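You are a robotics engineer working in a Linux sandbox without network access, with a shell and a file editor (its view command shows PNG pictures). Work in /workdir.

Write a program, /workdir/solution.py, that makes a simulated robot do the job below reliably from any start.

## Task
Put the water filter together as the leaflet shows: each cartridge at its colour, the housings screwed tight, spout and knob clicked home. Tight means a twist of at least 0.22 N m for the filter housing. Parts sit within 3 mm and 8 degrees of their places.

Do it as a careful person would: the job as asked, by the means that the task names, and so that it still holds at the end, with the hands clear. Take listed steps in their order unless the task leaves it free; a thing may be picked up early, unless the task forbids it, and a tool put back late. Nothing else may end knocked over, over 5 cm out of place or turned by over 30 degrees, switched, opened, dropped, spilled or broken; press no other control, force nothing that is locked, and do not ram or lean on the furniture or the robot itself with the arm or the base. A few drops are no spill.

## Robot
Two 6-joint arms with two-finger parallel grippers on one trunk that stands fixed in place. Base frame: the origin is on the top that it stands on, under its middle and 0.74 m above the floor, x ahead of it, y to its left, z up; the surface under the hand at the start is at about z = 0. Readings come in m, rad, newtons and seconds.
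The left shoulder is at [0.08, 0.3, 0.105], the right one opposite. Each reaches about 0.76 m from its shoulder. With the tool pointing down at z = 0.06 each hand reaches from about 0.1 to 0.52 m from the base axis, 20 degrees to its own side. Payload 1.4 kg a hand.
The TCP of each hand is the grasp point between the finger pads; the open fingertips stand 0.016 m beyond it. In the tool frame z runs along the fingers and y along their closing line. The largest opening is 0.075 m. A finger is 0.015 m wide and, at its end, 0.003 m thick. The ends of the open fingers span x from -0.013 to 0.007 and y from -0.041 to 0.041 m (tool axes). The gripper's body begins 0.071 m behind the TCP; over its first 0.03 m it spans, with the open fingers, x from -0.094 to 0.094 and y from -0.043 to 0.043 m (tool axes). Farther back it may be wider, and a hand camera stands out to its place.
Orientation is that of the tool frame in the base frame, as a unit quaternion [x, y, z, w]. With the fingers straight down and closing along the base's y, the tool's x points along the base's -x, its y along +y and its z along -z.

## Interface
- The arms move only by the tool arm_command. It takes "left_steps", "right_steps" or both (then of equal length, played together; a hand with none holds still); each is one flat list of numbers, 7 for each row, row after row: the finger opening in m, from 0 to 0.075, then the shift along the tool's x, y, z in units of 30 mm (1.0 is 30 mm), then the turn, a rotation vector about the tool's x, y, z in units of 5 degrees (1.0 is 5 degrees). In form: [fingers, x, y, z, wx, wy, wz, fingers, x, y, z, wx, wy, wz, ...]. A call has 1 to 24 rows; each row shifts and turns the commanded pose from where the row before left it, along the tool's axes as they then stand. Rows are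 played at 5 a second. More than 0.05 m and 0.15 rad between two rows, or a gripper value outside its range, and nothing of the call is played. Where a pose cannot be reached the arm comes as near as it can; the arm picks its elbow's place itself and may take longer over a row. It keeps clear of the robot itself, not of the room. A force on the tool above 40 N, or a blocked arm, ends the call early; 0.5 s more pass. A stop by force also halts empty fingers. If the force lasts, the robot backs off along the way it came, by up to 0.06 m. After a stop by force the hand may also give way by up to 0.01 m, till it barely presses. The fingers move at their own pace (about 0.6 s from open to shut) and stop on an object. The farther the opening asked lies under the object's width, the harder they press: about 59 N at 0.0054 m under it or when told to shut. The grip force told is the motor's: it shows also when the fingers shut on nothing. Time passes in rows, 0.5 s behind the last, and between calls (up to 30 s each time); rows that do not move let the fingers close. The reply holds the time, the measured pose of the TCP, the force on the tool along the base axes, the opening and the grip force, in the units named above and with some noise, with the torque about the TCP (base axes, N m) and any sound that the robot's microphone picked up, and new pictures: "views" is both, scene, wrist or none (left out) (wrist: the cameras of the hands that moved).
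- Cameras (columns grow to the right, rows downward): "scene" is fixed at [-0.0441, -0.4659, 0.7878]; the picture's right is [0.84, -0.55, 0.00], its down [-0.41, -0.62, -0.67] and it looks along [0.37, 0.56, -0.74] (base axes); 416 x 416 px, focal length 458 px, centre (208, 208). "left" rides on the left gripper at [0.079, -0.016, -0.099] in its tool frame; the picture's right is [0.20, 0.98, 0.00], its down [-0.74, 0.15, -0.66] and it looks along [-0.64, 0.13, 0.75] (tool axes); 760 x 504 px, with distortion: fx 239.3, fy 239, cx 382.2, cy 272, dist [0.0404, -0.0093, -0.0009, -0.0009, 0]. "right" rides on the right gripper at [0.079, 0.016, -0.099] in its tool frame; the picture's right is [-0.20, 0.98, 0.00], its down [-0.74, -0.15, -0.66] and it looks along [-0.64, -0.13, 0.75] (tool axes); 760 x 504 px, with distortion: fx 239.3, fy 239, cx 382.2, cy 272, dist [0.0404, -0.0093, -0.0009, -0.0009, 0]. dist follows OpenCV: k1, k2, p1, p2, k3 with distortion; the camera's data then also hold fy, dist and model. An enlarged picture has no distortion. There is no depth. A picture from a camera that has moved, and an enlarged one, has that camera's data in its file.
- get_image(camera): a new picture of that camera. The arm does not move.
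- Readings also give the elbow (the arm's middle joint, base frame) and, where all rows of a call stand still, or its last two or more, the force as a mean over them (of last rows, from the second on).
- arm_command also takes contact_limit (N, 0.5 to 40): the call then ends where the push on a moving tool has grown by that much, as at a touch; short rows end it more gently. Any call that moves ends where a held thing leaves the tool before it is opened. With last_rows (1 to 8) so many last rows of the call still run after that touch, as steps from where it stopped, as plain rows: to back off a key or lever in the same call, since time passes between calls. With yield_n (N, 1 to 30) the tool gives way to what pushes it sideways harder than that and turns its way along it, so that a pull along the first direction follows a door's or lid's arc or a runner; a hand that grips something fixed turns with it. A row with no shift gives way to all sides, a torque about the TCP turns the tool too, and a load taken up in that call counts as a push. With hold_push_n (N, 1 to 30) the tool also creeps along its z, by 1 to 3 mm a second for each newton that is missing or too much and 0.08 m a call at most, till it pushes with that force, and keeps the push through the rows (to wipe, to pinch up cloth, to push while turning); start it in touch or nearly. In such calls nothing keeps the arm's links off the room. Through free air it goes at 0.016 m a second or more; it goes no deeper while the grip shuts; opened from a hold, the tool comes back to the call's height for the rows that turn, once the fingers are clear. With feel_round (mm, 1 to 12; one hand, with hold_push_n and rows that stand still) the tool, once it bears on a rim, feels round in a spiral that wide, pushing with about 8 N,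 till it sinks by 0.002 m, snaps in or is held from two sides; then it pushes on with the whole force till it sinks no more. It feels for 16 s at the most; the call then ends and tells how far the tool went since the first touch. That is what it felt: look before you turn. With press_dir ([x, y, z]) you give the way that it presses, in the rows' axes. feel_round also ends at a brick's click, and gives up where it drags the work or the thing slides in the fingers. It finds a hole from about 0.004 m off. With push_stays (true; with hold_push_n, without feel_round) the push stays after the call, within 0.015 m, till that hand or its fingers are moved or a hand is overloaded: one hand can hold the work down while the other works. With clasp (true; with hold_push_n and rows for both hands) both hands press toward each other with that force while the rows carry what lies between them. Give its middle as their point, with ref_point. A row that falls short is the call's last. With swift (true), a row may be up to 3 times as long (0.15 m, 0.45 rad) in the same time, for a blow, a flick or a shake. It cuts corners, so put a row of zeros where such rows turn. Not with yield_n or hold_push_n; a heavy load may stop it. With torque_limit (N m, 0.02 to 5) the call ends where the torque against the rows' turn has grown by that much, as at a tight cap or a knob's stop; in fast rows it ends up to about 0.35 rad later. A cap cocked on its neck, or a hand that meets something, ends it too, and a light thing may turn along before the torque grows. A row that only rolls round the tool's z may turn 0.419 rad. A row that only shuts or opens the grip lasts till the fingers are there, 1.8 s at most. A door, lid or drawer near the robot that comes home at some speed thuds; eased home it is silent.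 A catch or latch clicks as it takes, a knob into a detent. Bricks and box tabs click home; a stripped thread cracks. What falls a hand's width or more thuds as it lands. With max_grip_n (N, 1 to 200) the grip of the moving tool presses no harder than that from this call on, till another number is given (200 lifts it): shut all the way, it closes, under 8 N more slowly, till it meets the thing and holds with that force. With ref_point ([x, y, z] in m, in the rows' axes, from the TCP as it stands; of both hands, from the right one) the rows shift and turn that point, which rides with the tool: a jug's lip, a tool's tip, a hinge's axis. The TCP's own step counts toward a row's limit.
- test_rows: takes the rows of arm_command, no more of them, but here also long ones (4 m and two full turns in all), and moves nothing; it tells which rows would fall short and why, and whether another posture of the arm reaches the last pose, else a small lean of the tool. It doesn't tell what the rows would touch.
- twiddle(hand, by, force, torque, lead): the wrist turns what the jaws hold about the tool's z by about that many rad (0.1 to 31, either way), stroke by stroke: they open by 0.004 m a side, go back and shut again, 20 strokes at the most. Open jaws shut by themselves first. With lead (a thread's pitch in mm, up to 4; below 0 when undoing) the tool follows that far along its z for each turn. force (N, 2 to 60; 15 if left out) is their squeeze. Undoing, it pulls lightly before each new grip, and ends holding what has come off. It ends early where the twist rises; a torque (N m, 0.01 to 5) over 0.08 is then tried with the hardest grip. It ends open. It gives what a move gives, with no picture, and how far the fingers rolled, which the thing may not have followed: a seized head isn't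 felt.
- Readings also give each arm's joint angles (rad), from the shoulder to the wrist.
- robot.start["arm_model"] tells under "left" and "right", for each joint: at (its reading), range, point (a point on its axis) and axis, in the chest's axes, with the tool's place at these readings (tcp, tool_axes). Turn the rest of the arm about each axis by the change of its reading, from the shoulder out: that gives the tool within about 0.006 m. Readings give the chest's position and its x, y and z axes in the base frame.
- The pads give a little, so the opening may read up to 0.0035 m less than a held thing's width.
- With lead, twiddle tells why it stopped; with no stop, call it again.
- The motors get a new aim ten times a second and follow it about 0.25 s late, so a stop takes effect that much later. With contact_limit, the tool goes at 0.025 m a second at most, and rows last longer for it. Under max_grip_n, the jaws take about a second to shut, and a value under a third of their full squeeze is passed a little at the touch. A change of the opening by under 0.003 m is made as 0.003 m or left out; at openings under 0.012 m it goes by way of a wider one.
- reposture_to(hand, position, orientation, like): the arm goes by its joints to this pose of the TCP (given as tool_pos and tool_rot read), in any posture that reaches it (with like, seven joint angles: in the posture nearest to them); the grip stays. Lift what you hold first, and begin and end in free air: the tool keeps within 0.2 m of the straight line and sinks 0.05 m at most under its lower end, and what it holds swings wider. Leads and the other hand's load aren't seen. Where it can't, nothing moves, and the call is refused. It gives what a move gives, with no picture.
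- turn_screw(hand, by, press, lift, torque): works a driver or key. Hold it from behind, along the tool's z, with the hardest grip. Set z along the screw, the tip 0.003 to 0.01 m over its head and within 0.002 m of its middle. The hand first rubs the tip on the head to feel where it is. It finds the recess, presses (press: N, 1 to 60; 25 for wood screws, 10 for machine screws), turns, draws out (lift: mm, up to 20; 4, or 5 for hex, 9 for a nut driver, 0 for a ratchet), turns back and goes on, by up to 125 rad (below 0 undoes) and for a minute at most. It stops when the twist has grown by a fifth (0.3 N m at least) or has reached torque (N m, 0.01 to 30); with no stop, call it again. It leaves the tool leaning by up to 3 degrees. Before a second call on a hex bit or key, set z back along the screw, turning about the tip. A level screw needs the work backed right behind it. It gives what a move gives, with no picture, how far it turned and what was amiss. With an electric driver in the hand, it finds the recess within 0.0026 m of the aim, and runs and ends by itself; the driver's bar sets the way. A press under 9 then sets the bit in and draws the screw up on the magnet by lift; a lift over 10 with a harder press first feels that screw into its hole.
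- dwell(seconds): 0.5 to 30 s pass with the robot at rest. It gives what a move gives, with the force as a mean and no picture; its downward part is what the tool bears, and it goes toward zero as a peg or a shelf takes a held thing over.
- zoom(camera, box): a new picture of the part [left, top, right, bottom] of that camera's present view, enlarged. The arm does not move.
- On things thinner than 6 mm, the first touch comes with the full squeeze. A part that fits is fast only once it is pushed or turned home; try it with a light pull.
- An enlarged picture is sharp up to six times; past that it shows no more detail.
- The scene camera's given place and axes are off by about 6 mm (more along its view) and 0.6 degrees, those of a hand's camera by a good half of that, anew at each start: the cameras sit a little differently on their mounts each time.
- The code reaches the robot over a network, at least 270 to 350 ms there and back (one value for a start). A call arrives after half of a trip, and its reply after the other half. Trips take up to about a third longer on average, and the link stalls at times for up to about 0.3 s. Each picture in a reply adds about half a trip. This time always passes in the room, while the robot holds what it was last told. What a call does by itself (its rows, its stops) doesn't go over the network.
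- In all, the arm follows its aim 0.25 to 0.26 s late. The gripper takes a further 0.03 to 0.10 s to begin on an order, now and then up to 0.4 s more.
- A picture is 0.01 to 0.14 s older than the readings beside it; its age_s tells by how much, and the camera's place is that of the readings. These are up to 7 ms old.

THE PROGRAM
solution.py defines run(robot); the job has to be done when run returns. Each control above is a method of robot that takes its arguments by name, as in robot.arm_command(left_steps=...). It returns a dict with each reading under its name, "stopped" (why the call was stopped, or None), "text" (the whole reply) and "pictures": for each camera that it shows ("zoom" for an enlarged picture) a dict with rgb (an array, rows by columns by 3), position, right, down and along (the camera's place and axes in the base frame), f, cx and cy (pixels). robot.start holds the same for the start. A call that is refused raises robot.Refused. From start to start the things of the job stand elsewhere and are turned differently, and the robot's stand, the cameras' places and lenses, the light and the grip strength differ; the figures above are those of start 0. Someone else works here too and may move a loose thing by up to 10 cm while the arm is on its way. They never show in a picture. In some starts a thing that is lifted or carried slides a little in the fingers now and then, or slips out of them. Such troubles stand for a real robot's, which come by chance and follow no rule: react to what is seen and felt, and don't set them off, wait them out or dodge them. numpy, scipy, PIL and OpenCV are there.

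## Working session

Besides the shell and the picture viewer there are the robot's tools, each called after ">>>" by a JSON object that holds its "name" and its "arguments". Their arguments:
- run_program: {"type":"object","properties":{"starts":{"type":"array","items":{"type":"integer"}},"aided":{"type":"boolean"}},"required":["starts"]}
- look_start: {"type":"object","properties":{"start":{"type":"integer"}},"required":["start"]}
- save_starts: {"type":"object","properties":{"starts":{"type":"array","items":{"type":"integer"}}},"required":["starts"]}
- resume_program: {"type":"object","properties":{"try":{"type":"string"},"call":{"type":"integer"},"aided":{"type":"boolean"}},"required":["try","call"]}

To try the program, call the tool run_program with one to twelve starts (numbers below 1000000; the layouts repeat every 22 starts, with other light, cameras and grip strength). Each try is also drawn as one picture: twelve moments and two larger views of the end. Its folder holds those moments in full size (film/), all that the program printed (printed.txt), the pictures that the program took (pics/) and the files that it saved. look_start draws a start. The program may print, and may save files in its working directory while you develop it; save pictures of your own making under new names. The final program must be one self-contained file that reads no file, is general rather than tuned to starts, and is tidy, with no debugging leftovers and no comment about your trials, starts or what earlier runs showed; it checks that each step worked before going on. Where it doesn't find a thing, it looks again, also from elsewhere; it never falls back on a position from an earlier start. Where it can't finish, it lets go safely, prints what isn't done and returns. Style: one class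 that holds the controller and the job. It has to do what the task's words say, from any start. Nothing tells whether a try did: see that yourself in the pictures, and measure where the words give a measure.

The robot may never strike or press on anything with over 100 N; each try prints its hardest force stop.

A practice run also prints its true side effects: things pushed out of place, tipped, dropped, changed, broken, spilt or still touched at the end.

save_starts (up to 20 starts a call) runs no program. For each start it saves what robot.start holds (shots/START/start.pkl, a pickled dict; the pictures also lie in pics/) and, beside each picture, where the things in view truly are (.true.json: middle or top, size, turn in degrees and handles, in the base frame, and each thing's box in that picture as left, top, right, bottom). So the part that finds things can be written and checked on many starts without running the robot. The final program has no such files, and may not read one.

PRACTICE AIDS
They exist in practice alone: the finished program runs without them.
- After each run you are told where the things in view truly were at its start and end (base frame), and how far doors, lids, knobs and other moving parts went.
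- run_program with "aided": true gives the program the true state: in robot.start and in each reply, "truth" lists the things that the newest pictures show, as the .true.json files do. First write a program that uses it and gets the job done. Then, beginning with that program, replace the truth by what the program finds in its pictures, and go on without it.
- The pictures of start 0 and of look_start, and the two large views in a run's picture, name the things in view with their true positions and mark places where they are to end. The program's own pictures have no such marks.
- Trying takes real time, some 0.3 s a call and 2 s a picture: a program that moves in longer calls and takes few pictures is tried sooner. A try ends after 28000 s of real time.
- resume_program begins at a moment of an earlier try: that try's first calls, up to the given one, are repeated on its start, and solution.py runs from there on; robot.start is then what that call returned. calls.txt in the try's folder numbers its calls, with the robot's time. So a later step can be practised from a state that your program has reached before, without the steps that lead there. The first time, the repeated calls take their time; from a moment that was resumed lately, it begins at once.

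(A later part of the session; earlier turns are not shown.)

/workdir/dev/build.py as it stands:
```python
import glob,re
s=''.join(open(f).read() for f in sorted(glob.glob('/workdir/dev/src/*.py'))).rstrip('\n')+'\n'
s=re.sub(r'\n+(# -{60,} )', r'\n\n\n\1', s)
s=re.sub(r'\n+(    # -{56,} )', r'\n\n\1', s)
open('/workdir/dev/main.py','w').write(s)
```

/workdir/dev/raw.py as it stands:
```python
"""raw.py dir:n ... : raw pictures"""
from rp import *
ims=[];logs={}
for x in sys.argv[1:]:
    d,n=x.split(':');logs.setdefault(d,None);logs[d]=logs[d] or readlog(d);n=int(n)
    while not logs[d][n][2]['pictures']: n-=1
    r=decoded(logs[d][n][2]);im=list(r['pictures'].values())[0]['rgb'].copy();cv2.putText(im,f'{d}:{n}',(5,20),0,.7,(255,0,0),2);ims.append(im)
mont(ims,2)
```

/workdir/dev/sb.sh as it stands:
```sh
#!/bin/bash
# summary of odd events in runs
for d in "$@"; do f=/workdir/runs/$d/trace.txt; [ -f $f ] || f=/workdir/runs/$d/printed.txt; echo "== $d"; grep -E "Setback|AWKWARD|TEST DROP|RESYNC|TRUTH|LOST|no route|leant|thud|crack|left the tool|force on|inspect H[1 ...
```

>>> {"name": "run_program", "arguments": {"starts": [200,202,204,205,207,208,209,212,214,216,220,221], "aided": true}}

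```text
start 200: the program ran to its end; ended at 1776 s after 770 calls; force stops 0; side effects: none; picture: runs/054_start200/film.png
truly, at the start (base frame, m): housing seal middle [0.365, 0.29, 0.021], turned -90.0 degrees; sediment cartridge middle [0.154, 0.349, 0.055], turned 50.0 degrees; housing seal middle [0.365, 0.198, 0.021], turned -90.0 degrees; carbon cartridge middle [0.355, 0.386, 0.055], turned 53.0 degrees; housing seal middle [0.365, 0.106, 0.021], turned -90.0 degrees; ceramic cartridge middle [0.251, 0.442, 0.055], turned -24.0 degrees; filter housing middle [0.167, -0.122, 0.037], turned 122.0 degrees; filter housing middle [0.195, -0.25, 0.037], turned 127.0 degrees; filter housing middle [0.29, -0.175, 0.066], turned -90.0 degrees; filter spout middle [0.38, -0.099, 0.087], turned -90.0 degrees; flow knob middle [0.431, 0.001, 0.021], turned -86.0 degrees; grey filter board middle [0.305, 0.095, 0.014], turned -90.0 degrees; water filter base middle [0.23, 0.095, 0.046], turned -90.0 degrees; leaflet middle [0.592, 0.075, 0.133], turned -92.0 degrees
truly, at the end (base frame, m): housing seal middle [0.23, 0.05, 0.048], turned -63.0 degrees; sediment cartridge middle [0.23, 0.215, 0.107], turned -41.0 degrees; housing seal middle [0.231, 0.215, 0.048], turned -51.0 degrees; carbon cartridge middle [0.23, 0.133, 0.107], turned -7.0 degrees; housing seal middle [0.23, 0.133, 0.048], turned -61.0 degrees; ceramic cartridge middle [0.229, 0.051, 0.107], turned -114.0 degrees; filter housing middle [0.23, 0.051, 0.106], turned -36.0 degrees; filter housing middle [0.23, 0.133, 0.106], turned -147.0 degrees; filter housing middle [0.23, 0.215, 0.106], turned -55.0 degrees; filter spout middle [0.249, -0.072, 0.125], turned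 -90.0 degrees; flow knob middle [0.203, -0.019, 0.06], turned -28.0 degrees; water filter base middle [0.23, 0.095, 0.046], turned -90.0 degrees; grey filter board middle [0.305, 0.095, 0.014], turned -90.0 degrees; leaflet middle [0.592, 0.075, 0.133], turned -92.0 degrees
The filter is put together.

start 202: the program ran to its end; ended at 1866 s after 803 calls; force stops 0; side effects: none; picture: runs/054_start202/film.png
truly, at the start (base frame, m): housing seal middle [0.415, 0.34, 0.021], turned -90.0 degrees; housing seal middle [0.415, 0.248, 0.021], turned -90.0 degrees; carbon cartridge middle [0.33, 0.42, 0.055], turned -90.0 degrees; housing seal middle [0.415, 0.156, 0.021], turned -90.0 degrees; ceramic cartridge middle [0.217, 0.462, 0.055], turned -168.0 degrees; filter housing middle [0.245, -0.08, 0.066], turned -90.0 degrees; filter housing middle [0.251, -0.206, 0.037], turned -173.0 degrees; filter housing middle [0.303, -0.102, 0.037], turned 175.0 degrees; filter spout middle [0.43, -0.048, 0.087], turned -90.0 degrees; flow knob middle [0.38, 0.074, 0.021], turned -29.0 degrees; grey filter board middle [0.355, 0.145, 0.014], turned -90.0 degrees; water filter base middle [0.28, 0.145, 0.046], turned -90.0 degrees; leaflet middle [0.644, 0.106, 0.133], turned -87.0 degrees
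truly, at the end (base frame, m): housing seal middle [0.28, 0.101, 0.048], turned 85.0 degrees; sediment cartridge middle [0.279, 0.265, 0.107], turned 165.0 degrees; housing seal middle [0.28, 0.266, 0.048], turned -21.0 degrees; carbon cartridge middle [0.279, 0.183, 0.107], turned -144.0 degrees; housing seal middle [0.279, 0.184, 0.048], turned -36.0 degrees; ceramic cartridge middle [0.279, 0.102, 0.107], turned 102.0 degrees; filter housing middle [0.28, 0.265, 0.106], turned -39.0 degrees; filter housing middle [0.28, 0.101, 0.106], turned -141.0 degrees; filter housing middle [0.28, 0.183, 0.106], turned -163.0 degrees; filter spout middle [0.3, -0.022, 0.125], turned -90.0 degrees; flow knob middle [0.254, 0.031, 0.06], turned -119.0 degrees; water filter base middle [0.28, 0.145, 0.046], turned -90.0 degrees; grey filter board middle [0.355, 0.145, 0.014], turned -90.0 degrees; leaflet middle [0.644, 0.106, 0.133], turned -87.0 degrees
The filter is put together.

start 204: the program ran to its end; ended at 1617 s after 697 calls; force stops 0; side effects: none; picture: runs/054_start204/film.png
truly, at the start (base frame, m): housing seal middle [0.415, 0.24, 0.021], turned -90.0 degrees; sediment cartridge middle [0.216, 0.265, 0.055], turned -149.0 degrees; housing seal middle [0.415, 0.148, 0.021], turned -90.0 degrees; carbon cartridge middle [0.353, 0.317, 0.055], turned -36.0 degrees; housing seal middle [0.415, 0.056, 0.021], turned -90.0 degrees; ceramic cartridge middle [0.278, 0.394, 0.055], turned -120.0 degrees; filter housing middle [0.245, -0.18, 0.066], turned -90.0 degrees; filter housing middle [0.236, -0.31, 0.037], turned 157.0 degrees; filter housing middle [0.363, -0.29, 0.037], turned -57.0 degrees; filter spout middle [0.43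, -0.149, 0.087], turned -90.0 degrees; flow knob middle [0.414, -0.009, 0.021], turned -177.0 degrees; grey filter board middle [0.355, 0.045, 0.014], turned -90.0 degrees; water filter base middle [0.28, 0.045, 0.046], turned -90.0 degrees; leaflet middle [0.643, 0.042, 0.133], turned -89.0 degrees
truly, at the end (base frame, m): housing seal middle [0.28, 0.001, 0.048], turned -62.0 degrees; sediment cartridge middle [0.28, 0.165, 0.107], turned 165.0 degrees; housing seal middle [0.281, 0.165, 0.048], turned -33.0 degrees; carbon cartridge middle [0.28, 0.083, 0.107], turned -81.0 degrees; housing seal middle [0.28, 0.084, 0.048], turned -49.0 degrees; ceramic cartridge middle [0.28, 0.001, 0.107], turned 165.0 degrees; filter housing middle [0.28, 0.165, 0.106], turned -73.0 degrees; filter housing middle [0.28, 0.083, 0.106], turned 174.0 degrees; filter housing middle [0.28, 0.001, 0.106], turned -72.0 degrees; filter spout middle [0.299, -0.122, 0.125], turned -90.0 degrees; flow knob middle [0.253, -0.069, 0.06], turned -147.0 degrees; water filter base middle [0.28, 0.045, 0.046], turned -90.0 degrees; grey filter board middle [0.355, 0.045, 0.014], turned -90.0 degrees
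The filter is put together.

start 205: the program ran to its end; ended at 1668 s after 728 calls; force stops 0; side effects: none; picture: runs/054_start205/film.png
truly, at the start (base frame, m): housing seal middle [0.415, 0.34, 0.021], turned -90.0 degrees; sediment cartridge middle [0.305, 0.391, 0.055], turned 65.0 degrees; housing seal middle [0.415, 0.248, 0.021], turned -90.0 degrees; carbon cartridge middle [0.367, 0.42, 0.055], turned -81.0 degrees; housing seal middle [0.415, 0.156, 0.021], turned -90.0 degrees; ceramic cartridge middle [0.23, 0.481, 0.055], turned -56.0 degrees; filter housing middle [0.245, -0.08, 0.066], turned -90.0 degrees; filter housing middle [0.29, -0.222, 0.036], turned -28.0 degrees; filter housing middle [0.325, -0.108, 0.037], turned -164.0 degrees; filter spout middle [0.43, -0.048, 0.087], turned -90.0 degrees; flow knob middle [0.451, 0.085, 0.021], turned -22.0 degrees; water filter base middle [0.28, 0.145, 0.046], turned -90.0 degrees; grey filter board middle [0.355, 0.145, 0.014], turned -90.0 degrees
truly, at the end (base frame, m): housing seal middle [0.279, 0.102, 0.048], turned 133.0 degrees; sediment cartridge middle [0.28, 0.265, 0.107], turned 34.0 degrees; housing seal middle [0.28, 0.266, 0.048], turned -18.0 degrees; carbon cartridge middle [0.28, 0.183, 0.107], turned -126.0 degrees; housing seal middle [0.281, 0.183, 0.048], turned -29.0 degrees; ceramic cartridge middle [0.28, 0.101, 0.107], turned -146.0 degrees; filter housing middle [0.28, 0.265, 0.106], turned -56.0 degrees; filter housing middle [0.28, 0.183, 0.106], turned -108.0 degrees; filter housing middle [0.28, 0.101, 0.106], turned -12.0 degrees; filter spout middle [0.299, -0.022, 0.125], turned -91.0 degrees; flow knob middle [0.254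, 0.031, 0.06], turned 6.0 degrees; water filter base middle [0.28, 0.145, 0.046], turned -90.0 degrees; grey filter board middle [0.355, 0.145, 0.014], turned -90.0 degrees; leaflet middle [0.642, 0.108, 0.133], turned -90.0 degrees
The filter is put together.

start 207: the program ran to its end; ended at 2016 s after 836 calls; force stops 0; side effects: none; picture: runs/054_start207/film.png
truly, at the start (base frame, m): housing seal middle [0.415, 0.34, 0.021], turned -90.0 degrees; sediment cartridge middle [0.275, 0.401, 0.055], turned -128.0 degrees; housing seal middle [0.415, 0.248, 0.021], turned -90.0 degrees; carbon cartridge middle [0.379, 0.46, 0.055], turned 152.0 degrees; housing seal middle [0.415, 0.156, 0.021], turned -90.0 degrees; ceramic cartridge middle [0.291, 0.559, 0.017], turned -179.0 degrees; filter housing middle [0.245, -0.08, 0.066], turned -90.0 degrees; filter housing middle [0.262, -0.18, 0.037], turned -97.0 degrees; filter housing middle [0.386, -0.133, 0.037], turned -14.0 degrees; filter spout middle [0.43, -0.048, 0.087], turned -90.0 degrees; flow knob middle [0.448, 0.089, 0.021], turned -81.0 degrees; water filter base middle [0.28, 0.145, 0.046], turned -90.0 degrees; grey filter board middle [0.355, 0.145, 0.014], turned -90.0 degrees
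truly, at the end (base frame, m): housing seal middle [0.279, 0.101, 0.048], turned 154.0 degrees; sediment cartridge middle [0.279, 0.266, 0.107], turned -155.0 degrees; housing seal middle [0.28, 0.266, 0.048], turned -16.0 degrees; carbon cartridge middle [0.279, 0.183, 0.107], turned 91.0 degrees; housing seal middle [0.28, 0.184, 0.048], turned -36.0 degrees; ceramic cartridge middle [0.279, 0.102, 0.107], turned 108.0 degrees; filter housing middle [0.28, 0.266, 0.106], turned -57.0 degrees; filter housing middle [0.28, 0.184, 0.106], turned -65.0 degrees; filter housing middle [0.279, 0.102, 0.106], turned 131.0 degrees; filter spout middle [0.299, -0.021, 0.126], turned -89.0 degrees; flow knob middle [0.253, 0.032, 0.06], turned -66.0 degrees; water filter base middle [0.279, 0.146, 0.046], turned -90.0 degrees; grey filter board middle [0.355, 0.145, 0.014], turned -90.0 degrees; leaflet middle [0.642, 0.16, 0.133], turned -89.0 degrees
Not fitted: chrome spout.

start 208: the program ran to its end; ended at 1671 s after 721 calls; force stops 0; side effects: none; picture: runs/054_start208/film.png
truly, at the start (base frame, m): housing seal middle [0.415, 0.34, 0.021], turned -90.0 degrees; sediment cartridge middle [0.194, 0.387, 0.055], turned 92.0 degrees; housing seal middle [0.415, 0.248, 0.021], turned -90.0 degrees; carbon cartridge middle [0.311, 0.44, 0.055], turned -108.0 degrees; housing seal middle [0.415, 0.156, 0.021], turned -90.0 degrees; ceramic cartridge middle [0.226, 0.483, 0.055], turned -138.0 degrees; filter housing middle [0.245, -0.08, 0.066], turned -90.0 degrees; filter housing middle [0.251, -0.135, 0.037], turned 111.0 degrees; filter housing middle [0.34, -0.125, 0.066], turned -90.0 degrees; filter spout middle [0.43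, -0.048, 0.087], turned -90.0 degrees; flow knob middle [0.484, 0.029, 0.021], turned -72.0 degrees; water filter base middle [0.28, 0.145, 0.046], turned -90.0 degrees; grey filter board middle [0.355, 0.145, 0.014], turned -90.0 degrees
truly, at the end (base frame, m): housing seal middle [0.279, 0.101, 0.048], turned 150.0 degrees; sediment cartridge middle [0.279, 0.265, 0.107], turned 91.0 degrees; housing seal middle [0.281, 0.266, 0.048], turned -15.0 degrees; carbon cartridge middle [0.279, 0.183, 0.107], turned -168.0 degrees; housing seal middle [0.279, 0.184, 0.048], turned -31.0 degrees; ceramic cartridge middle [0.279, 0.101, 0.107], turned 128.0 degrees; filter housing middle [0.28, 0.265, 0.106], turned -40.0 degrees; filter housing middle [0.28, 0.101, 0.106], turned -133.0 degrees; filter housing middle [0.28, 0.183, 0.106], turned -70.0 degrees; filter spout middle [0.299, -0.022, 0.125], turned -90.0 degrees; flow knob middle [0.253, 0.031, 0.06], turned -137.0 degrees; water filter base middle [0.28, 0.145, 0.046], turned -90.0 degrees; grey filter board middle [0.355, 0.145, 0.014], turned -90.0 degrees; leaflet middle [0.639, 0.175, 0.133], turned -91.0 degrees
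The filter is put together.

start 209: the program ran to its end; ended at 1722 s after 768 calls; force stops 0; side effects: none; picture: runs/054_start209/film.png
truly, at the start (base frame, m): housing seal middle [0.415, 0.34, 0.021], turned -90.0 degrees; sediment cartridge middle [0.311, 0.371, 0.055], turned 77.0 degrees; housing seal middle [0.415, 0.248, 0.021], turned -90.0 degrees; carbon cartridge middle [0.343, 0.438, 0.055], turned 135.0 degrees; housing seal middle [0.415, 0.156, 0.021], turned -90.0 degrees; ceramic cartridge middle [0.234, 0.458, 0.055], turned -99.0 degrees; filter housing middle [0.173, -0.116, 0.035], turned -118.0 degrees; filter housing middle [0.129, -0.195, 0.027], turned -179.0 degrees; filter housing middle [0.34, -0.125, 0.066], turned -90.0 degrees; filter spout middle [0.43, -0.048, 0.087], turned -90.0 degrees; flow knob middle [0.377, 0.057, 0.021], turned -107.0 degrees; grey filter board middle [0.355, 0.145, 0.014], turned -90.0 degrees; water filter base middle [0.28, 0.145, 0.046], turned -90.0 degrees; leaflet middle [0.653, 0.121, 0.133], turned -90.0 degrees
truly, at the end (base frame, m): housing seal middle [0.28, 0.1, 0.048], turned -49.0 degrees; sediment cartridge middle [0.279, 0.265, 0.107], turned 32.0 degrees; housing seal middle [0.28, 0.265, 0.048], turned -19.0 degrees; carbon cartridge middle [0.279, 0.184, 0.107], turned 76.0 degrees; housing seal middle [0.28, 0.183, 0.048], turned -33.0 degrees; ceramic cartridge middle [0.279, 0.101, 0.107], turned 174.0 degrees; filter housing middle [0.28, 0.183, 0.106], turned -81.0 degrees; filter housing middle [0.28, 0.101, 0.106], turned 8.0 degrees; filter housing middle [0.28, 0.265, 0.106], turned -42.0 degrees; filter spout middle [0.299, -0.022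, 0.125], turned -91.0 degrees; flow knob middle [0.254, 0.031, 0.06], turned -165.0 degrees; water filter base middle [0.28, 0.145, 0.046], turned -90.0 degrees; grey filter board middle [0.355, 0.145, 0.014], turned -90.0 degrees; leaflet middle [0.653, 0.121, 0.133], turned -90.0 degrees
The filter is put together.

start 212: the program ran to its end; ended at 1923 s after 840 calls; force stops 0; side effects: none; picture: runs/054_start212/film.png
truly, at the start (base frame, m): housing seal middle [0.415, 0.24, 0.021], turned -90.0 degrees; sediment cartridge middle [0.27, 0.265, 0.055], turned 117.0 degrees; housing seal middle [0.415, 0.148, 0.021], turned -90.0 degrees; carbon cartridge middle [0.378, 0.321, 0.055], turned 76.0 degrees; housing seal middle [0.415, 0.056, 0.021], turned -90.0 degrees; ceramic cartridge middle [0.226, 0.367, 0.055], turned 85.0 degrees; filter housing middle [0.245, -0.18, 0.066], turned -90.0 degrees; filter housing middle [0.169, -0.255, 0.034], turned -130.0 degrees; filter housing middle [0.302, -0.195, 0.037], turned 144.0 degrees; filter spout middle [0.43, -0.148, 0.087], turned -90.0 degrees; flow knob middle [0.509, -0.069, 0.021], turned 180.0 degrees; grey filter board middle [0.355, 0.045, 0.014], turned -90.0 degrees; water filter base middle [0.28, 0.045, 0.046], turned -90.0 degrees; leaflet middle [0.638, 0.055, 0.133], turned -90.0 degrees
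truly, at the end (base frame, m): housing seal middle [0.28, 0.001, 0.048], turned -63.0 degrees; sediment cartridge middle [0.28, 0.166, 0.107], turned 101.0 degrees; housing seal middle [0.28, 0.165, 0.048], turned -55.0 degrees; carbon cartridge middle [0.279, 0.084, 0.107], turned 32.0 degrees; housing seal middle [0.28, 0.084, 0.048], turned -4.0 degrees; ceramic cartridge middle [0.28, 0.002, 0.107], turned -19.0 degrees; filter housing middle [0.28, 0.165, 0.106], turned -54.0 degrees; filter housing middle [0.28, 0.083, 0.106], turned -128.0 degrees; filter housing middle [0.28, 0.001, 0.106], turned 3.0 degrees; filter spout middle [0.299, -0.122, 0.125], turned -90.0 degrees; flow knob middle [0.254, -0.069, 0.06], turned -157.0 degrees; water filter base middle [0.28, 0.045, 0.046], turned -90.0 degrees; grey filter board middle [0.355, 0.045, 0.014], turned -90.0 degrees; leaflet middle [0.638, 0.055, 0.133], turned -90.0 degrees
The filter is put together.

start 214: the program ran to its end; ended at 1770 s after 762 calls; force stops 0; side effects: none; picture: runs/054_start214/film.png
truly, at the start (base frame, m): housing seal middle [0.365, 0.39, 0.021], turned -90.0 degrees; sediment cartridge middle [0.262, 0.513, 0.055], turned -77.0 degrees; housing seal middle [0.365, 0.298, 0.021], turned -90.0 degrees; carbon cartridge middle [0.33, 0.53, 0.055], turned -138.0 degrees; housing seal middle [0.365, 0.206, 0.021], turned -90.0 degrees; ceramic cartridge middle [0.153, 0.546, 0.055], turned -129.0 degrees; filter housing middle [0.195, -0.03, 0.066], turned -90.0 degrees; filter housing middle [0.15, -0.115, 0.037], turned 146.0 degrees; filter housing middle [0.321, -0.096, 0.037], turned 168.0 degrees; filter spout middle [0.38, 0.002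, 0.087], turned -90.0 degrees; flow knob middle [0.438, 0.165, 0.021], turned -78.0 degrees; grey filter board middle [0.305, 0.195, 0.014], turned -90.0 degrees; water filter base middle [0.23, 0.195, 0.046], turned -90.0 degrees; leaflet middle [0.59, 0.193, 0.133], turned -92.0 degrees
truly, at the end (base frame, m): housing seal middle [0.228, 0.151, 0.048], turned 154.0 degrees; sediment cartridge middle [0.228, 0.315, 0.107], turned -77.0 degrees; housing seal middle [0.228, 0.316, 0.048], turned -4.0 degrees; carbon cartridge middle [0.228, 0.233, 0.107], turned 177.0 degrees; ceramic cartridge middle [0.228, 0.152, 0.107], turned 111.0 degrees; filter housing middle [0.228, 0.315, 0.106], turned -9.0 degrees; filter housing middle [0.228, 0.151, 0.106], turned -102.0 degrees; filter housing middle [0.228, 0.233, 0.106], turned 29.0 degrees; filter spout middle [0.249, 0.028, 0.125], turned -89.0 degrees; flow knob middle [0.202, 0.081, 0.06], turned -153.0 degrees; water filter base middle [0.228, 0.195, 0.046], turned -90.0 degrees; grey filter board middle [0.305, 0.195, 0.014], turned -90.0 degrees; leaflet middle [0.59, 0.193, 0.133], turned -92.0 degrees
The filter is put together.

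start 216: the program ran to its end; ended at 1798 s after 764 calls; force stops 0; side effects: none; picture: runs/054_start216/film.png
truly, at the start (base frame, m): housing seal middle [0.415, 0.34, 0.021], turned -90.0 degrees; sediment cartridge middle [0.265, 0.411, 0.055], turned 110.0 degrees; housing seal middle [0.415, 0.248, 0.021], turned -90.0 degrees; carbon cartridge middle [0.397, 0.434, 0.055], turned -70.0 degrees; housing seal middle [0.415, 0.156, 0.021], turned -90.0 degrees; ceramic cartridge middle [0.231, 0.486, 0.055], turned 165.0 degrees; filter housing middle [0.203, -0.07, 0.037], turned 157.0 degrees; filter housing middle [0.272, -0.207, 0.037], turned -134.0 degrees; filter housing middle [0.34, -0.125, 0.066], turned -90.0 degrees; filter spout middle [0.43, -0.049, 0.087], turned -90.0 degrees; flow knob middle [0.491, 0.008, 0.021], turned -31.0 degrees; grey filter board middle [0.355, 0.145, 0.014], turned -90.0 degrees; water filter base middle [0.28, 0.145, 0.046], turned -90.0 degrees; leaflet middle [0.649, 0.145, 0.133], turned -90.0 degrees
truly, at the end (base frame, m): housing seal middle [0.28, 0.101, 0.048], turned -48.0 degrees; sediment cartridge middle [0.279, 0.266, 0.107], turned 65.0 degrees; housing seal middle [0.279, 0.266, 0.048], turned -20.0 degrees; carbon cartridge middle [0.279, 0.184, 0.107], turned -130.0 degrees; housing seal middle [0.28, 0.184, 0.048], turned -39.0 degrees; ceramic cartridge middle [0.279, 0.102, 0.107], turned 76.0 degrees; filter housing middle [0.279, 0.102, 0.106], turned -73.0 degrees; filter housing middle [0.279, 0.184, 0.106], turned -134.0 degrees; filter housing middle [0.279, 0.266, 0.106], turned -55.0 degrees; filter spout middle [0.299, -0.022, 0.125], turned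 -90.0 degrees; flow knob middle [0.253, 0.032, 0.06], turned 104.0 degrees; water filter base middle [0.279, 0.146, 0.046], turned -90.0 degrees; grey filter board middle [0.355, 0.145, 0.014], turned -90.0 degrees; leaflet middle [0.649, 0.145, 0.133], turned -90.0 degrees
The filter is put together.

start 220: the program ran to its end; ended at 1558 s after 695 calls; force stops 0; side effects: none; picture: runs/054_start220/film.png
truly, at the start (base frame, m): housing seal middle [0.415, 0.29, 0.021], turned -90.0 degrees; sediment cartridge middle [0.273, 0.345, 0.055], turned -5.0 degrees; housing seal middle [0.415, 0.198, 0.021], turned -90.0 degrees; carbon cartridge middle [0.33, 0.37, 0.055], turned -90.0 degrees; housing seal middle [0.415, 0.106, 0.021], turned -90.0 degrees; ceramic cartridge middle [0.205, 0.399, 0.055], turned 167.0 degrees; filter housing middle [0.245, -0.13, 0.066], turned -90.0 degrees; filter housing middle [0.267, -0.263, 0.037], turned -166.0 degrees; filter housing middle [0.34, -0.175, 0.066], turned -90.0 degrees; filter spout middle [0.43, -0.098, 0.087], turned -90.0 degrees; flow knob middle [0.474, 0.065, 0.021], turned 41.0 degrees; grey filter board middle [0.355, 0.095, 0.014], turned -90.0 degrees; water filter base middle [0.28, 0.095, 0.046], turned -90.0 degrees; leaflet middle [0.644, 0.077, 0.133], turned -92.0 degrees
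truly, at the end (base frame, m): housing seal middle [0.28, 0.051, 0.048], turned -96.0 degrees; sediment cartridge middle [0.28, 0.215, 0.107], turned -50.0 degrees; housing seal middle [0.281, 0.216, 0.048], turned -38.0 degrees; carbon cartridge middle [0.28, 0.134, 0.107], turned -150.0 degrees; housing seal middle [0.281, 0.133, 0.048], turned -51.0 degrees; ceramic cartridge middle [0.279, 0.052, 0.107], turned 61.0 degrees; filter housing middle [0.28, 0.215, 0.106], turned -54.0 degrees; filter housing middle [0.28, 0.051, 0.106], turned -142.0 degrees; filter housing middle [0.28, 0.133, 0.106], turned -55.0 degrees; filter spout middle [0.299, -0.072, 0.125], turned -90.0 degrees; flow knob middle [0.253, -0.019, 0.06], turned 10.0 degrees; water filter base middle [0.28, 0.095, 0.046], turned -90.0 degrees; grey filter board middle [0.355, 0.095, 0.014], turned -90.0 degrees; leaflet middle [0.644, 0.077, 0.133], turned -92.0 degrees
The filter is put together.

start 221: the program ran to its end; ended at 1723 s after 739 calls; force stops 0; side effects: none; picture: runs/054_start221/film.png
truly, at the start (base frame, m): housing seal middle [0.415, 0.24, 0.021], turned -90.0 degrees; sediment cartridge middle [0.254, 0.248, 0.055], turned 47.0 degrees; housing seal middle [0.415, 0.148, 0.021], turned -90.0 degrees; carbon cartridge middle [0.301, 0.327, 0.055], turned -11.0 degrees; housing seal middle [0.415, 0.056, 0.021], turned -90.0 degrees; ceramic cartridge middle [0.223, 0.36, 0.055], turned 135.0 degrees; filter housing middle [0.221, -0.169, 0.037], turned 86.0 degrees; filter housing middle [0.217, -0.306, 0.037], turned 172.0 degrees; filter housing middle [0.413, -0.269, 0.037], turned 91.0 degrees; filter spout middle [0.43,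 -0.148, 0.087], turned -90.0 degrees; flow knob middle [0.473, -0.101, 0.021], turned 45.0 degrees; grey filter board middle [0.355, 0.045, 0.014], turned -90.0 degrees; water filter base middle [0.28, 0.045, 0.046], turned -90.0 degrees; leaflet middle [0.639, 0.047, 0.133], turned -92.0 degrees
truly, at the end (base frame, m): housing seal middle [0.28, 0.0, 0.048], turned -63.0 degrees; sediment cartridge middle [0.28, 0.165, 0.107], turned 16.0 degrees; housing seal middle [0.281, 0.165, 0.048], turned -51.0 degrees; carbon cartridge middle [0.28, 0.083, 0.107], turned -56.0 degrees; housing seal middle [0.28, 0.083, 0.048], turned -48.0 degrees; ceramic cartridge middle [0.28, 0.001, 0.107], turned 29.0 degrees; filter housing middle [0.279, 0.001, 0.106], turned -50.0 degrees; filter housing middle [0.28, 0.165, 0.106], turned -105.0 degrees; filter housing middle [0.28, 0.083, 0.106], turned -10.0 degrees; filter spout middle [0.299, -0.123, 0.125], turned -90.0 degrees; flow knob middle [0.253, -0.069, 0.06], turned 91.0 degrees; water filter base middle [0.28, 0.045, 0.046], turned -90.0 degrees; grey filter board middle [0.355, 0.045, 0.014], turned -90.0 degrees; leaflet middle [0.639, 0.047, 0.133], turned -92.0 degrees
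The filter is put together.
```

```bash
cd /workdir/dev; cp main_053.py /workdir/solution.py; N=12 ./sb.sh $(cd /workdir/runs; ls -d 054_start*) 2>&1 | grep -v "inspect H1" | cut -c1-200 | head -100
```

```text
== 054_start200
      1 #384 911s RESYNC left [-7.7 4.9 -4.7 -17.4 -7.7 13.6] [-0.5, 0.8, -2.8]
      1 The filter is put together.
== 054_start202
      1  inspect H2 [-46, -40, 18] share 0.88 of 49 [-2.3 409.4 59.8] ax [-368. 52. 928.] moved [23.1 -1.5 4.6] ERR [1.1 2.3 0.8] tilt 21.8/21
      1 The filter is put together.
== 054_start204
      1 #74 231s LOST black seal [0.2 119.9 52.2] ax [-265. -0. 964.]
      1  inspect H2 [44, 36, 44] share 0.96 of 47 [0.5 33. 190.2] ax [10. 26. 1000.] moved [0.1 0.1 -0. ] ERR [0. -0.6 -0.9] tilt 1.6/2
      1  inspect H2 [45, 38, 47] share 0.96 of 47 [0.2 38.1 157.6] ax [-1. 1. 1000.] moved [-0. 0. 0.] ERR [1.2 -0.8 -1.4] tilt 0.1/0
      1  inspect H3 [-19, -18, -18, 39] share 0.92 of 75 [-3.5 -46. 150.9] ax [28. 11. 1000.] moved [-2.4 -1.7 -40.4] ERR [1.1 0.6 -2.1] tilt 1.7/1
      1 The filter is put together.
== 054_start205
      1  inspect H2 [41, 43, 46] share 0.94 of 48 [36.5 -415.4 53.6] ax [-445. 879. 170.] moved [-0. 0.1 1.2] ERR [1.6 2.8 -0.8] tilt 80.2/81
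      1  no route (0.02, 0.5)
      1 The filter is put together.
== 054_start207
      1 #544 1243s RESYNC left [-7.7 4.5 -8.6 -19.5 -13.4 7.7] [-2.0, 2.5, -2.5]
      1  inspect H2 [15, -10, 20] share 1.00 of 25 [-73.5 410.9 49.8] ax [78. -9. 997.] moved [1.7 -0.7 -0.6] ERR [0.9 -1.7 -0.4] tilt 4.5/4
      1  #751 stopped in row 7 (right hand): the held thing left the tool; the commanded pose is now the measured one
      1 #752 1699s LOST chrome spout [151.4 -161.9 39.9] ax [6. -58. 998.]
      1 Setback: the spout slipped out of the fingers.
      1 #754 1701s TRUTH filter spout [239. -166. 12.] 90 13.0
      1 #761 1730s LOST chrome spout [189.8 -98.3 21.8] ax [251. -967. -40.]
      1 Setback: no spout can be taken.
      1 #768 1767s LOST chrome spout [187.2 -99.2 24.3] ax [255. -965. -56.]
      1 Setback: no spout can be taken.
      1 #775 1802s LOST chrome spout [194.5 -94.1 14.5] ax [200. -980. 26.]
== 054_start208
      1  #478 stopped in row 11 (left hand): the held thing left the tool; the commanded pose is now the measured one
      1 #479 1088s LOST blue housing [-59.4 -337.9 185.5] ax [702. 653. -285.]
      1 Setback: the housing slipped out of the fingers.
      1 #482 1095s TRUTH filter housing [216. -320. 37.] 90 -18.0
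      1 #609 1411s LOST teal knob [202.8 -115.6 10. ] ax [0. 0. 1000.]
      1 Setback: the knob is not where it was.
      1  no route (0.02, 0.5)
      1  no route (0.02, 0.1)
      1 The filter is put together.
== 054_start209
      1 #503 1128s take blue housing [-150.8 -283. 26.8] ax [16. -1000. -0.] right AWKWARD tilt -105 at [-1.6 0.4 23.5]
      1 The filter is put together.
== 054_start212
      1  inspect H2 [33, 28, 35] share 1.00 of 38 [134.9 97.9 44.7] ax [-4. 6. 1000.] moved [-0.7 -4.7 0.4] ERR [-0.1 -1. -2.3] tilt 0.4/1
      1 #708 1598s LOST teal knob [232.2 -122.2 22.7] ax [-18. 1000. -0.]
      1 Setback: the knob is not where it was.
      1 The filter is put together.
== 054_start214
      1 The filter is put together.
== 054_start216
      1 #11 33s TRUTH filter housing [203. -71. 37.] 90 157.0
      1 #21 63s TRUTH filter housing [81. -24. 27.] 90 -19.0
      1  inspect H2 [19, 16, 27] share 0.94 of 36 [135.1 4.7 45.7] ax [-2. 5. 1000.] moved [-0.5 -5.5 0.4] ERR [1.1 -1.2 -3.3] tilt 0.3/1
      1  #352 left hand out of reach, approached as far as the arm can: row 2 (row 2: the arm would meet the robot's body; short by 0.004 m and 0.0 rad)
      1 Setback: the fingers met something on their way to the housing.
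      1  #363 left hand out of reach, approached as far as the arm can: row 1 (row 1: the arm would meet the robot's body; short by 0.005 m and 0.0 rad)
      1 Setback: the fingers met something on their way to the housing.
      1 #531 1272s RESYNC right [-10.3 -0.5 -1.8 -3.1 -35.2 -1.7] [-1.2, -1.6, -0.1]
      1 #565 1330s RESYNC right [13.3 0.3 -2.8 2. 44.6 0.8] [1.0, 2.6, 2.0]
      1  no route (0.02, 0.5)
== 054_start220
      1 The filter is put together.
== 054_start221
      1 #653 1531s LOST teal knob [192.8 -146.3 10. ] ax [-0. 0. 1000.]
      1 Setback: the knob is not where it was.
      1 The filter is put together.
```

```bash
cd /workdir/dev; grep -n "step 10" /workdir/runs/054_start207/trace.txt | head -3; awk '/step 10/{k=1} k' /workdir/runs/054_start207/trace.txt | sed -E 's/ +/ /g; s/\[ /[/g; s/measure //; s/good //; s/share //; s/score //' | grep -v "chrome spout n2" | cut -c1-170 | head -130
```

```text
401:#741 1675s === step 10 chrome spout try 1
410:#753 1701s === step 10 chrome spout try 3
430:#761 1730s === step 10 chrome spout try 9
#741 1675s === step 10 chrome spout try 1
#742 1675s take chrome spout [150.9 -159.5 11.8] ax [-9. -70. 998.] right tilt 40 at [0.5 -0. 112.2]
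#744 1682s look r 95 0.92 
 chrome spout n1 79 0.79 0.98/0.60 [150.3 -159.4 10.5] ax [6. -64. 998.] moved [0.6 0.5 -1.3] yaw -89.7/-90.0 ERR [-0.1 1.6 0.5] tilt 3.7/4
#750 1695s shut 7.8 54.2
 #751 stopped in row 7 (right hand): the held thing left the tool; the commanded pose is now the measured one
#752 1699s LOST chrome spout [151.4 -161.9 39.9] ax [6. -58. 998.]
Setback: the spout slipped out of the fingers.
#752 1699s === recover
#753 1701s === step 10 chrome spout try 3
#754 1701s TRUTH filter spout [239. -166. 12.] 90 13.0
#756 1706s look r 71 0.77 
 chrome spout n1 21 0.43 0.26/0.60 [-40.7 83.9 53.3] ax [496. 868. -7.] moved [0.7 -0.2 0.3] yaw -29.7/13.0 ERR [-215.4 304.1 42.5] tilt 90.4/90
 chrome spout n1 27 0.23 -0.15/0.60 UNSOUND [151.7 -156.9 11.2] ax [36. -60. 998.] moved [1.2 1.8 1.1] yaw -45.2/13.0 ERR [-64. -16.2 76. ] tilt 4.0/90
#759 1719s look r 51 0.98 
 chrome spout n1 2 0.12 0.28/0.62 UNSOUND [-271.7 420.1 11.3] ax [-494. 868. -57.] moved [0. -0. -0.] yaw 29.7/13.0 ERR [-524.5 669. -5.2] tilt 93.2/90
 chrome spout n1 21 0.43 0.26/0.60 [-40.7 83.9 53.3] ax [496. 868. -7.] moved [0.7 -0.2 0.3] yaw -29.7/13.0 ERR [-215.4 304.1 42.5] tilt 90.4/90
 chrome spout n3 61 0.23 -0.41/1.80 UNSOUND [22.1 -139.9 45.6] ax [-34. 69. 997.] moved [0.6 -1. -0. ] yaw 101.4/13.0 ERR [-225.4 59.9 110.1] tilt 4.4/90
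#761 1730s look r 37 0.86 
 chrome spout n3 250 0.68 1.20/1.29 [189.8 -98.3 21.8] ax [251. -967. -40.] moved [2.5 -1.8 1.7] yaw 15.0/13.0 ERR [-2. -1.4 0.4] tilt 92.3/90
 chrome spout n3 82 0.28 -0.14/1.80 UNSOUND [150. -160. 8.4] ax [25. -57. 998.] moved [0.7 0.1 -1.6] yaw -76.9/13.0 ERR [-80.5 -26.7 73.5] tilt 3.5/90
 chrome spout n3 61 0.23 -0.41/1.80 UNSOUND [22.1 -139.9 45.6] ax [-34. 69. 997.] moved [0.6 -1. -0. ] yaw 101.4/13.0 ERR [-225.4 59.9 110.1] tilt 4.4/90
#761 1730s LOST chrome spout [189.8 -98.3 21.8] ax [251. -967. -40.]
Setback: no spout can be taken.
#761 1730s === recover
#761 1730s === step 10 chrome spout try 9
#764 1746s look r 26 0.93 
 chrome spout n1 20 0.28 0.28/0.47 UNSOUND [154.6 169. 21.3] ax [-768. -638. -58.] moved [0.4 -0.3 -0.1] yaw 129.7/13.0 ERR [-163.6 306.9 4.4] tilt 93.3/90
 chrome spout n1 20 0.38 0.17/0.60 UNSOUND [-51.3 94.3 49.3] ax [903. -429. 41.] moved [-2.8 1. -0. ] yaw -115.4/13.0 ERR [-231.5 200.2 41. ] tilt 87.7/90
 chrome spout n1 25 0.39 0.18/0.60 UNSOUND [149.1 -161.9 10. ] ax [41. -40. 998.] moved [-0. -1.1 0. ] yaw -61.3/13.0 ERR [-72.7 -24.5 75.3] tilt 3.3/90
 chrome spout n1 34 0.47 0.33/0.60 [36.2 -141.2 46.2] ax [-274. 24. 961.] moved [-0.3 -0.2 -2.1] yaw -160.5/13.0 ERR [-250.9 17.3 102.8] tilt 16.0/90
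#766 1754s look r 28 0.97 
 chrome spout n1 20 0.38 0.17/0.60 UNSOUND [-51.3 94.3 49.3] ax [903. -429. 41.] moved [-2.8 1. -0. ] yaw -115.4/13.0 ERR [-231.5 200.2 41. ] tilt 87.7/90
 chrome spout n1 34 0.47 0.33/0.60 [36.2 -141.2 46.2] ax [-274. 24. 961.] moved [-0.3 -0.2 -2.1] yaw -160.5/13.0 ERR [-250.9 17.3 102.8] tilt 16.0/90
#768 1767s look r 89 0.95 
 chrome spout n4 262 0.66 1.20/2.11 [187.2 -99.2 24.3] ax [255. -965. -56.] moved [0.2 0.5 3.1] yaw 15.3/13.0 ERR [-4. -1.9 3.6] tilt 93.2/90
 chrome spout n3 83 0.33 0.19/1.80 UNSOUND [149. -161.9 10.5] ax [41. -39. 998.] moved [-0.1 -0.9 0.5] yaw -61.6/13.0 ERR [-73. -24.5 75.8] tilt 3.3/90
#768 1767s LOST chrome spout [187.2 -99.2 24.3] ax [255. -965. -56.]
Setback: no spout can be taken.
#768 1767s === recover
#768 1767s === step 10 chrome spout try 15
#772 1787s look r 26 0.93 
 chrome spout n1 17 0.33 0.07/0.60 UNSOUND [-51. 95.5 50.5] ax [896. -444. 25.] moved [-3. 1. -0.1] yaw -116.4/13.0 ERR [-232.1 200.4 40.8] tilt 88.6/90
 chrome spout n1 59 0.51 0.42/0.60 [26.1 -135.9 45.8] ax [-169. -26. 985.] moved [-2.4 1.3 -0.7] yaw -163.4/13.0 ERR [-253.7 19.9 106.7] tilt 9.8/90
#775 1802s look r 82 0.71 
 chrome spout n3 222 0.64 1.47/1.58 [194.5 -94.1 14.5] ax [200. -980. 26.] moved [3.3 -1.5 -0.5] yaw 11.2/13.0 ERR [-1.1 -0. -2.4] tilt 88.5/90
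 chrome spout n3 90 0.27 -0.18/1.80 UNSOUND [149.1 -160.1 10.8] ax [14. 66. 998.] moved [0.1 0.4 0.8] yaw 91.6/13.0 ERR [-89.7 40. 75.8] tilt 3.9/90
#775 1802s LOST chrome spout [194.5 -94.1 14.5] ax [200. -980. 26.]
Setback: no spout can be taken.
#775 1802s === recover
#775 1802s === step 10 chrome spout try 21
#779 1824s look r 27 0.96 
 chrome spout n1 18 0.36 0.12/0.60 UNSOUND [-50.9 95.8 49.3] ax [893. -449. 39.] moved [-3.1 1. -0.2] yaw -116.7/13.0 ERR [-232.4 200.5 40.4] tilt 87.8/90
 chrome spout n1 47 0.44 0.29/0.60 [23. -131.4 46. ] ax [-98. -109. 989.] moved [-0.6 0.5 -0.2] yaw -160.4/13.0 ERR [-250.9 16.3 108.4] tilt 8.4/90
#781 1832s look r 41 0.98 
 chrome spout n3 139 0.45 1.16/1.62 [191.5 -93.5 22.3] ax [184. -980. -77.] moved [-0.9 -3.9 -0.5] yaw 10.9/13.0 ERR [-4.5 0.6 3. ] tilt 94.4/90
 chrome spout n1 41 0.48 0.35/0.60 [92.2 -17.9 52.9] ax [-1000. 6. 2.] moved [1.2 0.1 0.5] yaw -90.4/13.0 ERR [-226. 119.6 41.1] tilt 89.9/90
 chrome spout n3 89 0.32 0.14/1.80 UNSOUND [149.1 -160.9 10.2] ax [12. 83. 996.] moved [0. 0.8 0. ] yaw 91.1/13.0 ERR [-89.5 40.5 74.5] tilt 4.8/90
#781 1832s take chrome spout [191.5 -93.5 22.3] ax [184. -980. -77.] right AWKWARDAWKWARD tilt 60 at [0. 9. 91.4]
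#783 1845s look r 53 0.77 
 chrome spout n1 50 0.50 0.26/0.56 [191. -97.7 26.6] ax [210. -973. -97.] moved [1.4 -3.7 2.7] yaw 12.5/13.0 ERR [-3.2 -2.3 5.3] tilt 95.6/90
#788 1855s shut 7.8 53.8
#790 1857s look r 51 0.73 
 inspect H1 [-11, 27, 19] 0.73 of 74 [187.8 -98.5 42.7] ax [217. -973. -76.] moved [-1.7 -0.8 -6.6] yaw 12.9/12.0 ERR [-0.9 -1.9 -4.6] tilt 94.4/91
#794 1875s look r 117 1.0 
 inspect H0 [59, 51, 45] 0.80 of 74 [16.3 -139.3 101.6] ax [25. -10. 1000.] moved [0.4 -0.1 -0.3] yaw -176.8/-180.0 ERR [0.3 2.2 1.3] tilt 1.6/3
#797 1884s lower 20.0 [20. -138.6 67.5] ax [2. 2. 1000.]
#798 1884s look r 106 0.96 
 inspect H0 [52, 48, 41] 0.76 of 74 [19.9 -137.6 66.8] ax [2. -5. 1000.] moved [0.1 0. -0.1] yaw -175.7/-179.0 ERR [0.1 2.9 1.8] tilt 0.3/2
#800 1890s lower 18.0 [19.5 -139.2 65.6] ax [5. 2. 1000.]
#802 1893s press 2.5 [21.5 -138.1 48.6] ax [-1. -0. 1000.] [-2.0, 1.2, 2.3] 
#806 1899s look r 129 0.96 
 chrome spout n1 83 0.80 1.00/0.60 [20.1 -138.7 47.8] ax [2. 55. 998.] moved [0.2 3.5 -0.3] yaw -173.7/-179.0 ERR [0.4 1.5 0.9] tilt 3.1/0
#806 1899s === step 10 chrome spout try 22
#810 1909s look r 111 0.81 
#812 1913s look r 96 0.79 
#812 1913s spout yaw -178.4/-179.0 ERR [1.3 1. 1.6] tilt 1.4/0 [(-88.4, 102), (-89.0, 91), (-92.2, 80), (-82.4, 75), (-97.4, 73), (-95.1, 72)] 0.72
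#812 1913s take chrome spout [19.3 -137.4 47.9] ax [25. 2. 1000.] right tilt 40 at [0.5 -0. 112.2]
#814 1928s look r 41 0.82 
 chrome spout n1 79 0.76 0.92/0.60 [19.7 -137.7 48.3] ax [27. -5. 1000.] moved [0.6 -0.8 0.4] yaw -179.6/-179.0 ERR [1.8 0.8 2.1] tilt 1.6/0
#817 1937s shut 7.8 53.8
#824 1950s lower 2.3 [19. -136.6 49.2] ax [4. -6. 1000.]
#827 1955s look r 140 0.97 
 chrome spout n1 86 0.82 1.04/0.60 [19.9 -137.8 48.2] ax [4. 21. 1000.] moved [0.3 1.9 0.2] yaw -89.1/-89.0 ERR [0.8 1.9 1.8] tilt 1.2/0
#827 1955s === step 10 chrome spout try 23
#831 1968s look r 136 0.96 
#834 1978s look r 69 1.0 
#834 1978s spout yaw -90.2/-89.0 ERR [0.4 0.1 0. ] tilt 0.2/0 [(-0.2, 93), (0.2, 92), (-0.2, 91), (0.1, 83), (-3.6, 68), (-10.1, 50)] 0.72
#834 1978s take chrome spout [20.4 -137.7 47.1] ax [1. -3. 1000.] right tilt 40 at [0.5 -0. 112.2]
 no route (0.02, 0.5)
 no route (0.02, 0.1)
 no route (0.01, 0.1)
 no route (0.01, 0)
Setback: no free way.
#834 1978s === recover
#834 1978s === recover
Not fitted: chrome spout.
#836 2016s end; cpu 432
```

```bash
cd /workdir/dev; cat rp.py; ls /workdir/runs/054_start207 | tr '\n' ' '; cat ed.py
```

```text
"""replay of a logged try"""
import sys,glob,re
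sys.path.insert(0,'/workdir/dev')
exec(open('/workdir/dev/build.py').read())
open('/workdir/dev/traced.py','w').write(open('/workdir/dev/main.py').read()+open('/workdir/dev/dbg.txt').read())
from traced import *
import traced,tool
from tool import show,plate,side,mont
class Stop(Exception): pass
def readlog(d):
    out={}
    with open(f'/workdir/runs/{d}/log.pkl','rb') as f:
        while True:
            try: n,name,k,r=pickle.load(f)
            except (EOFError,pickle.UnpicklingError): return out
            out[n]=(name,k,r)
def decoded(r): return {**r,'pictures':{c:{**p,'rgb':cv2.imdecode(p['rgb'],1)} for c,p in r.get('pictures',{}).items()}}
class Again:
    class Refused(Exception): pass
    def __init__(s,log,n,until): s.log,s.n,s.until,s.truth=log,n,until,[];s.start=s.last=decoded(log[min(log)][2])
    def __getattr__(s,name):
        def call(**k):
            if s.n>=s.until or s.n+1 not in s.log: raise Stop
            s.n+=1;nm,k0,r=s.log[s.n]
            if nm!=name: print('DIVERGED at',s.n,nm,name);raise Stop
            if 'refused' in r: raise s.Refused(r['refused'])
            r=decoded(r);s.last=r if 'time' in r else s.last
            if r['pictures']: s.truth=r.get('truth',[])
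            return r
        return call
class Keep(Traced):
    keep_states=False
    def look(s,arm):
        v=super().look(arm);v.n=s.robot.n;v.arm=arm;s.views[s.robot.n]=v;return v
    def look_scene(s):
        v=super().look_scene();v.n=s.robot.n;s.views[s.robot.n]=v;return v
    def measure(s,part,views,*a,**k):
        old=part.pose;f=super().measure(part,views,*a,**k);s.fits.append(Record(n=s.robot.n,part=part,old=old,views=views,args=a,fit=f,hiding=s.hiding(part)));return f
def job_at(d,until,since=None):
    """replays from the last saved state before `since` up to call `until`"""
    log=readlog(d);ns=sorted(int(re.findall(r'state(\d+)',f)[0]) for f in glob.glob(f'/workdir/runs/{d}/state*.pkl'))
    ns=[n for n in ns if n<=(until-1 if since is None else since)];n=ns[-1] if ns else 0
    j=Keep(Again(log,n,until));j.views={};j.fits=[]
    if ns:
        j.load(f'/workdir/runs/{d}/state{n}.pkl');j.reply=[decoded(log[k][2]) for k in range(n,min(log)-1,-1) if log[k][0]!='get_image' and 'refused' not in log[k][2]][0]
        next(st for st in j.steps if st.part is None).tries-=1
    try: j.run()
    except Stop: pass
    return j
def pe(part,v,pose=None):
    pose=part.pose if pose is None else pose
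    return moved(pose,part_edges(part,apply(inverse(pose),v.pose[None,:3,3])[0]))
def crop(im,v,pts,k,pad=40):
    p=(project(v,pts)+.5)*k;lo=np.maximum(p.min(0)-pad*k,0).astype(int);hi=(p.max(0)+pad*k).astype(int);return im[lo[1]:hi[1],lo[0]:hi[0]]
def fitpic(j,f,k=3,vi=0,whole=False):
    v=f.views[vi];e=j.edges_seen(f.part,f.fit.pose,[v])[0][1];im=show(v,e,k,reach=2,rad=10)
    if not whole: im=crop(im,v,apply(f.fit.pose,f.part.kind.skin[:,:3]),k,25).copy()
    cv2.putText(im,f'#{f.n}',(5,20),0,.7,(255,0,0),2);return im

def loadfits(kind=None,pat='*'):
    out=[x for f in sorted(glob.glob(f'/workdir/dev/fits/{pat}.pkl')) for x in pickle.load(open(f,'rb')) if kind in(None,x.kind)]
    for x in out: x.view.image=x.view.image.astype(np.float32);x.kind=KINDS[x.kind]
    return out
def xpic(x,pose=None,k=3,edges=True):
    pose=x.pose if pose is None else pose;v=x.view;e=pe(x,v,pose);e=e[in_sight(v,e[:,:3],x.hiding)]
    im=crop(show(v,e if edges else None,k,reach=2,rad=12),v,apply(pose,x.kind.skin[:,:3]),k,15).copy();cv2.putText(im,f'{x.d[4:]} {x.n}',(5,20),0,.7,(255,0,0),2);return im
def fitto(im,w,h):
    s=min(w/im.shape[1],h/im.shape[0]);return cv2.resize(im,None,fx=s,fy=s,interpolation=cv2.INTER_AREA if s<1 else cv2.INTER_CUBIC)

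def loadmeta(kind=None,pat='*',held=None,where='/workdir/dev/fits/{}.meta'):
    for f in sorted(glob.glob(where.format(pat))):
        with open(f,'rb') as h:
            while True:
                try: x=pickle.load(h)
                except (EOFError,pickle.UnpicklingError): break
                if kind in(None,x.kind) and held in(None,x.held):
                    x.kind=KINDS[x.kind];v=x.view;v.image=cv2.GaussianBlur(cv2.imdecode(v.png,1).astype(np.float32),(0,0),.6);v.free=cv2.imdecode(v.free,0)
                    if not hasattr(x,'d'): x.d=f.split('/')[-2]
                    yield x

def metas(d,kind=None,held=None):
    """fits of a run, with their pictures"""
    log=None
    with open(f'/workdir/runs/{d}/fits.meta','rb') as h:
        while True:
            try: x=pickle.load(h)
            except (EOFError,pickle.UnpicklingError): return
            if kind in(None,x.kind) and held in(None,x.held):
                log=log or readlog(d)
                x.kind=KINDS[x.kind];x.d=d
                for v in x.views:
                    pic=list(decoded(log[v.n][2])['pictures'].values())[0]
                    v.image=new_view(pic).image;v.free=cv2.imdecode(v.free,0);v.colours=colour_map(v)
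                x.view=x.views[-1]
                yield x
calls.txt film film.png fits.meta log.pkl pics printed.txt solution.py state110.pkl state117.pkl state118.pkl state143.pkl state150.pkl state151.pkl state175.pkl state176.pkl state203.pkl state204.pkl state229.pkl state258.pkl state259.pkl state306.pkl state387.pkl state388.pkl state414.pkl state43.pkl state466.pkl state529.pkl state530.pkl state561.pkl state589.pkl state635.pkl state704.pkl state705.pkl state72.pkl state740.pkl state741.pkl state753.pkl state761.pkl state768.pkl state775.pkl state806.pkl state827.pkl state83.pkl state84.pkl trace.txt import glob
def sub(old,new,count=1):
    hits=[f for f in glob.glob('/workdir/dev/src/*.py') if old in open(f).read()]
    assert len(hits)==1,(len(hits),old[:80])
    s=open(hits[0]).read();assert count==0 or s.count(old)==count,(s.count(old),old[:80]);open(hits[0],'w').write(s.replace(old,new))
def func(name,new):
    """replace a whole function or method"""
    import re
    for f in glob.glob('/workdir/dev/src/*.py'):
        s=open(f).read();m=re.search(r'^( *)(@staticmethod\n *)?def '+name+r'\(',s,re.M)
        if m:
            ind=len(m.group(1));lines=s[m.start():].split('\n');i=2 if m.group(2) else 1
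            while i<len(lines) and (not lines[i].strip() or len(lines[i])-len(lines[i].lstrip())>ind): i+=1
            while not lines[i-1].strip(): i-=1
            rest='\n'.join(lines[i:])
            open(f,'w').write(s[:m.start()]+(new.strip('\n')+'\n'+rest if new.strip() else rest.lstrip('\n')));return
    raise KeyError(name)
import atexit;atexit.register(lambda:exec(open('/workdir/dev/build.py').read()))
```

```bash
cd /workdir/dev; python raw.py 054_start207:761 054_start207:768 054_start207:783 054_start207:834
```

```text
(no output)
```

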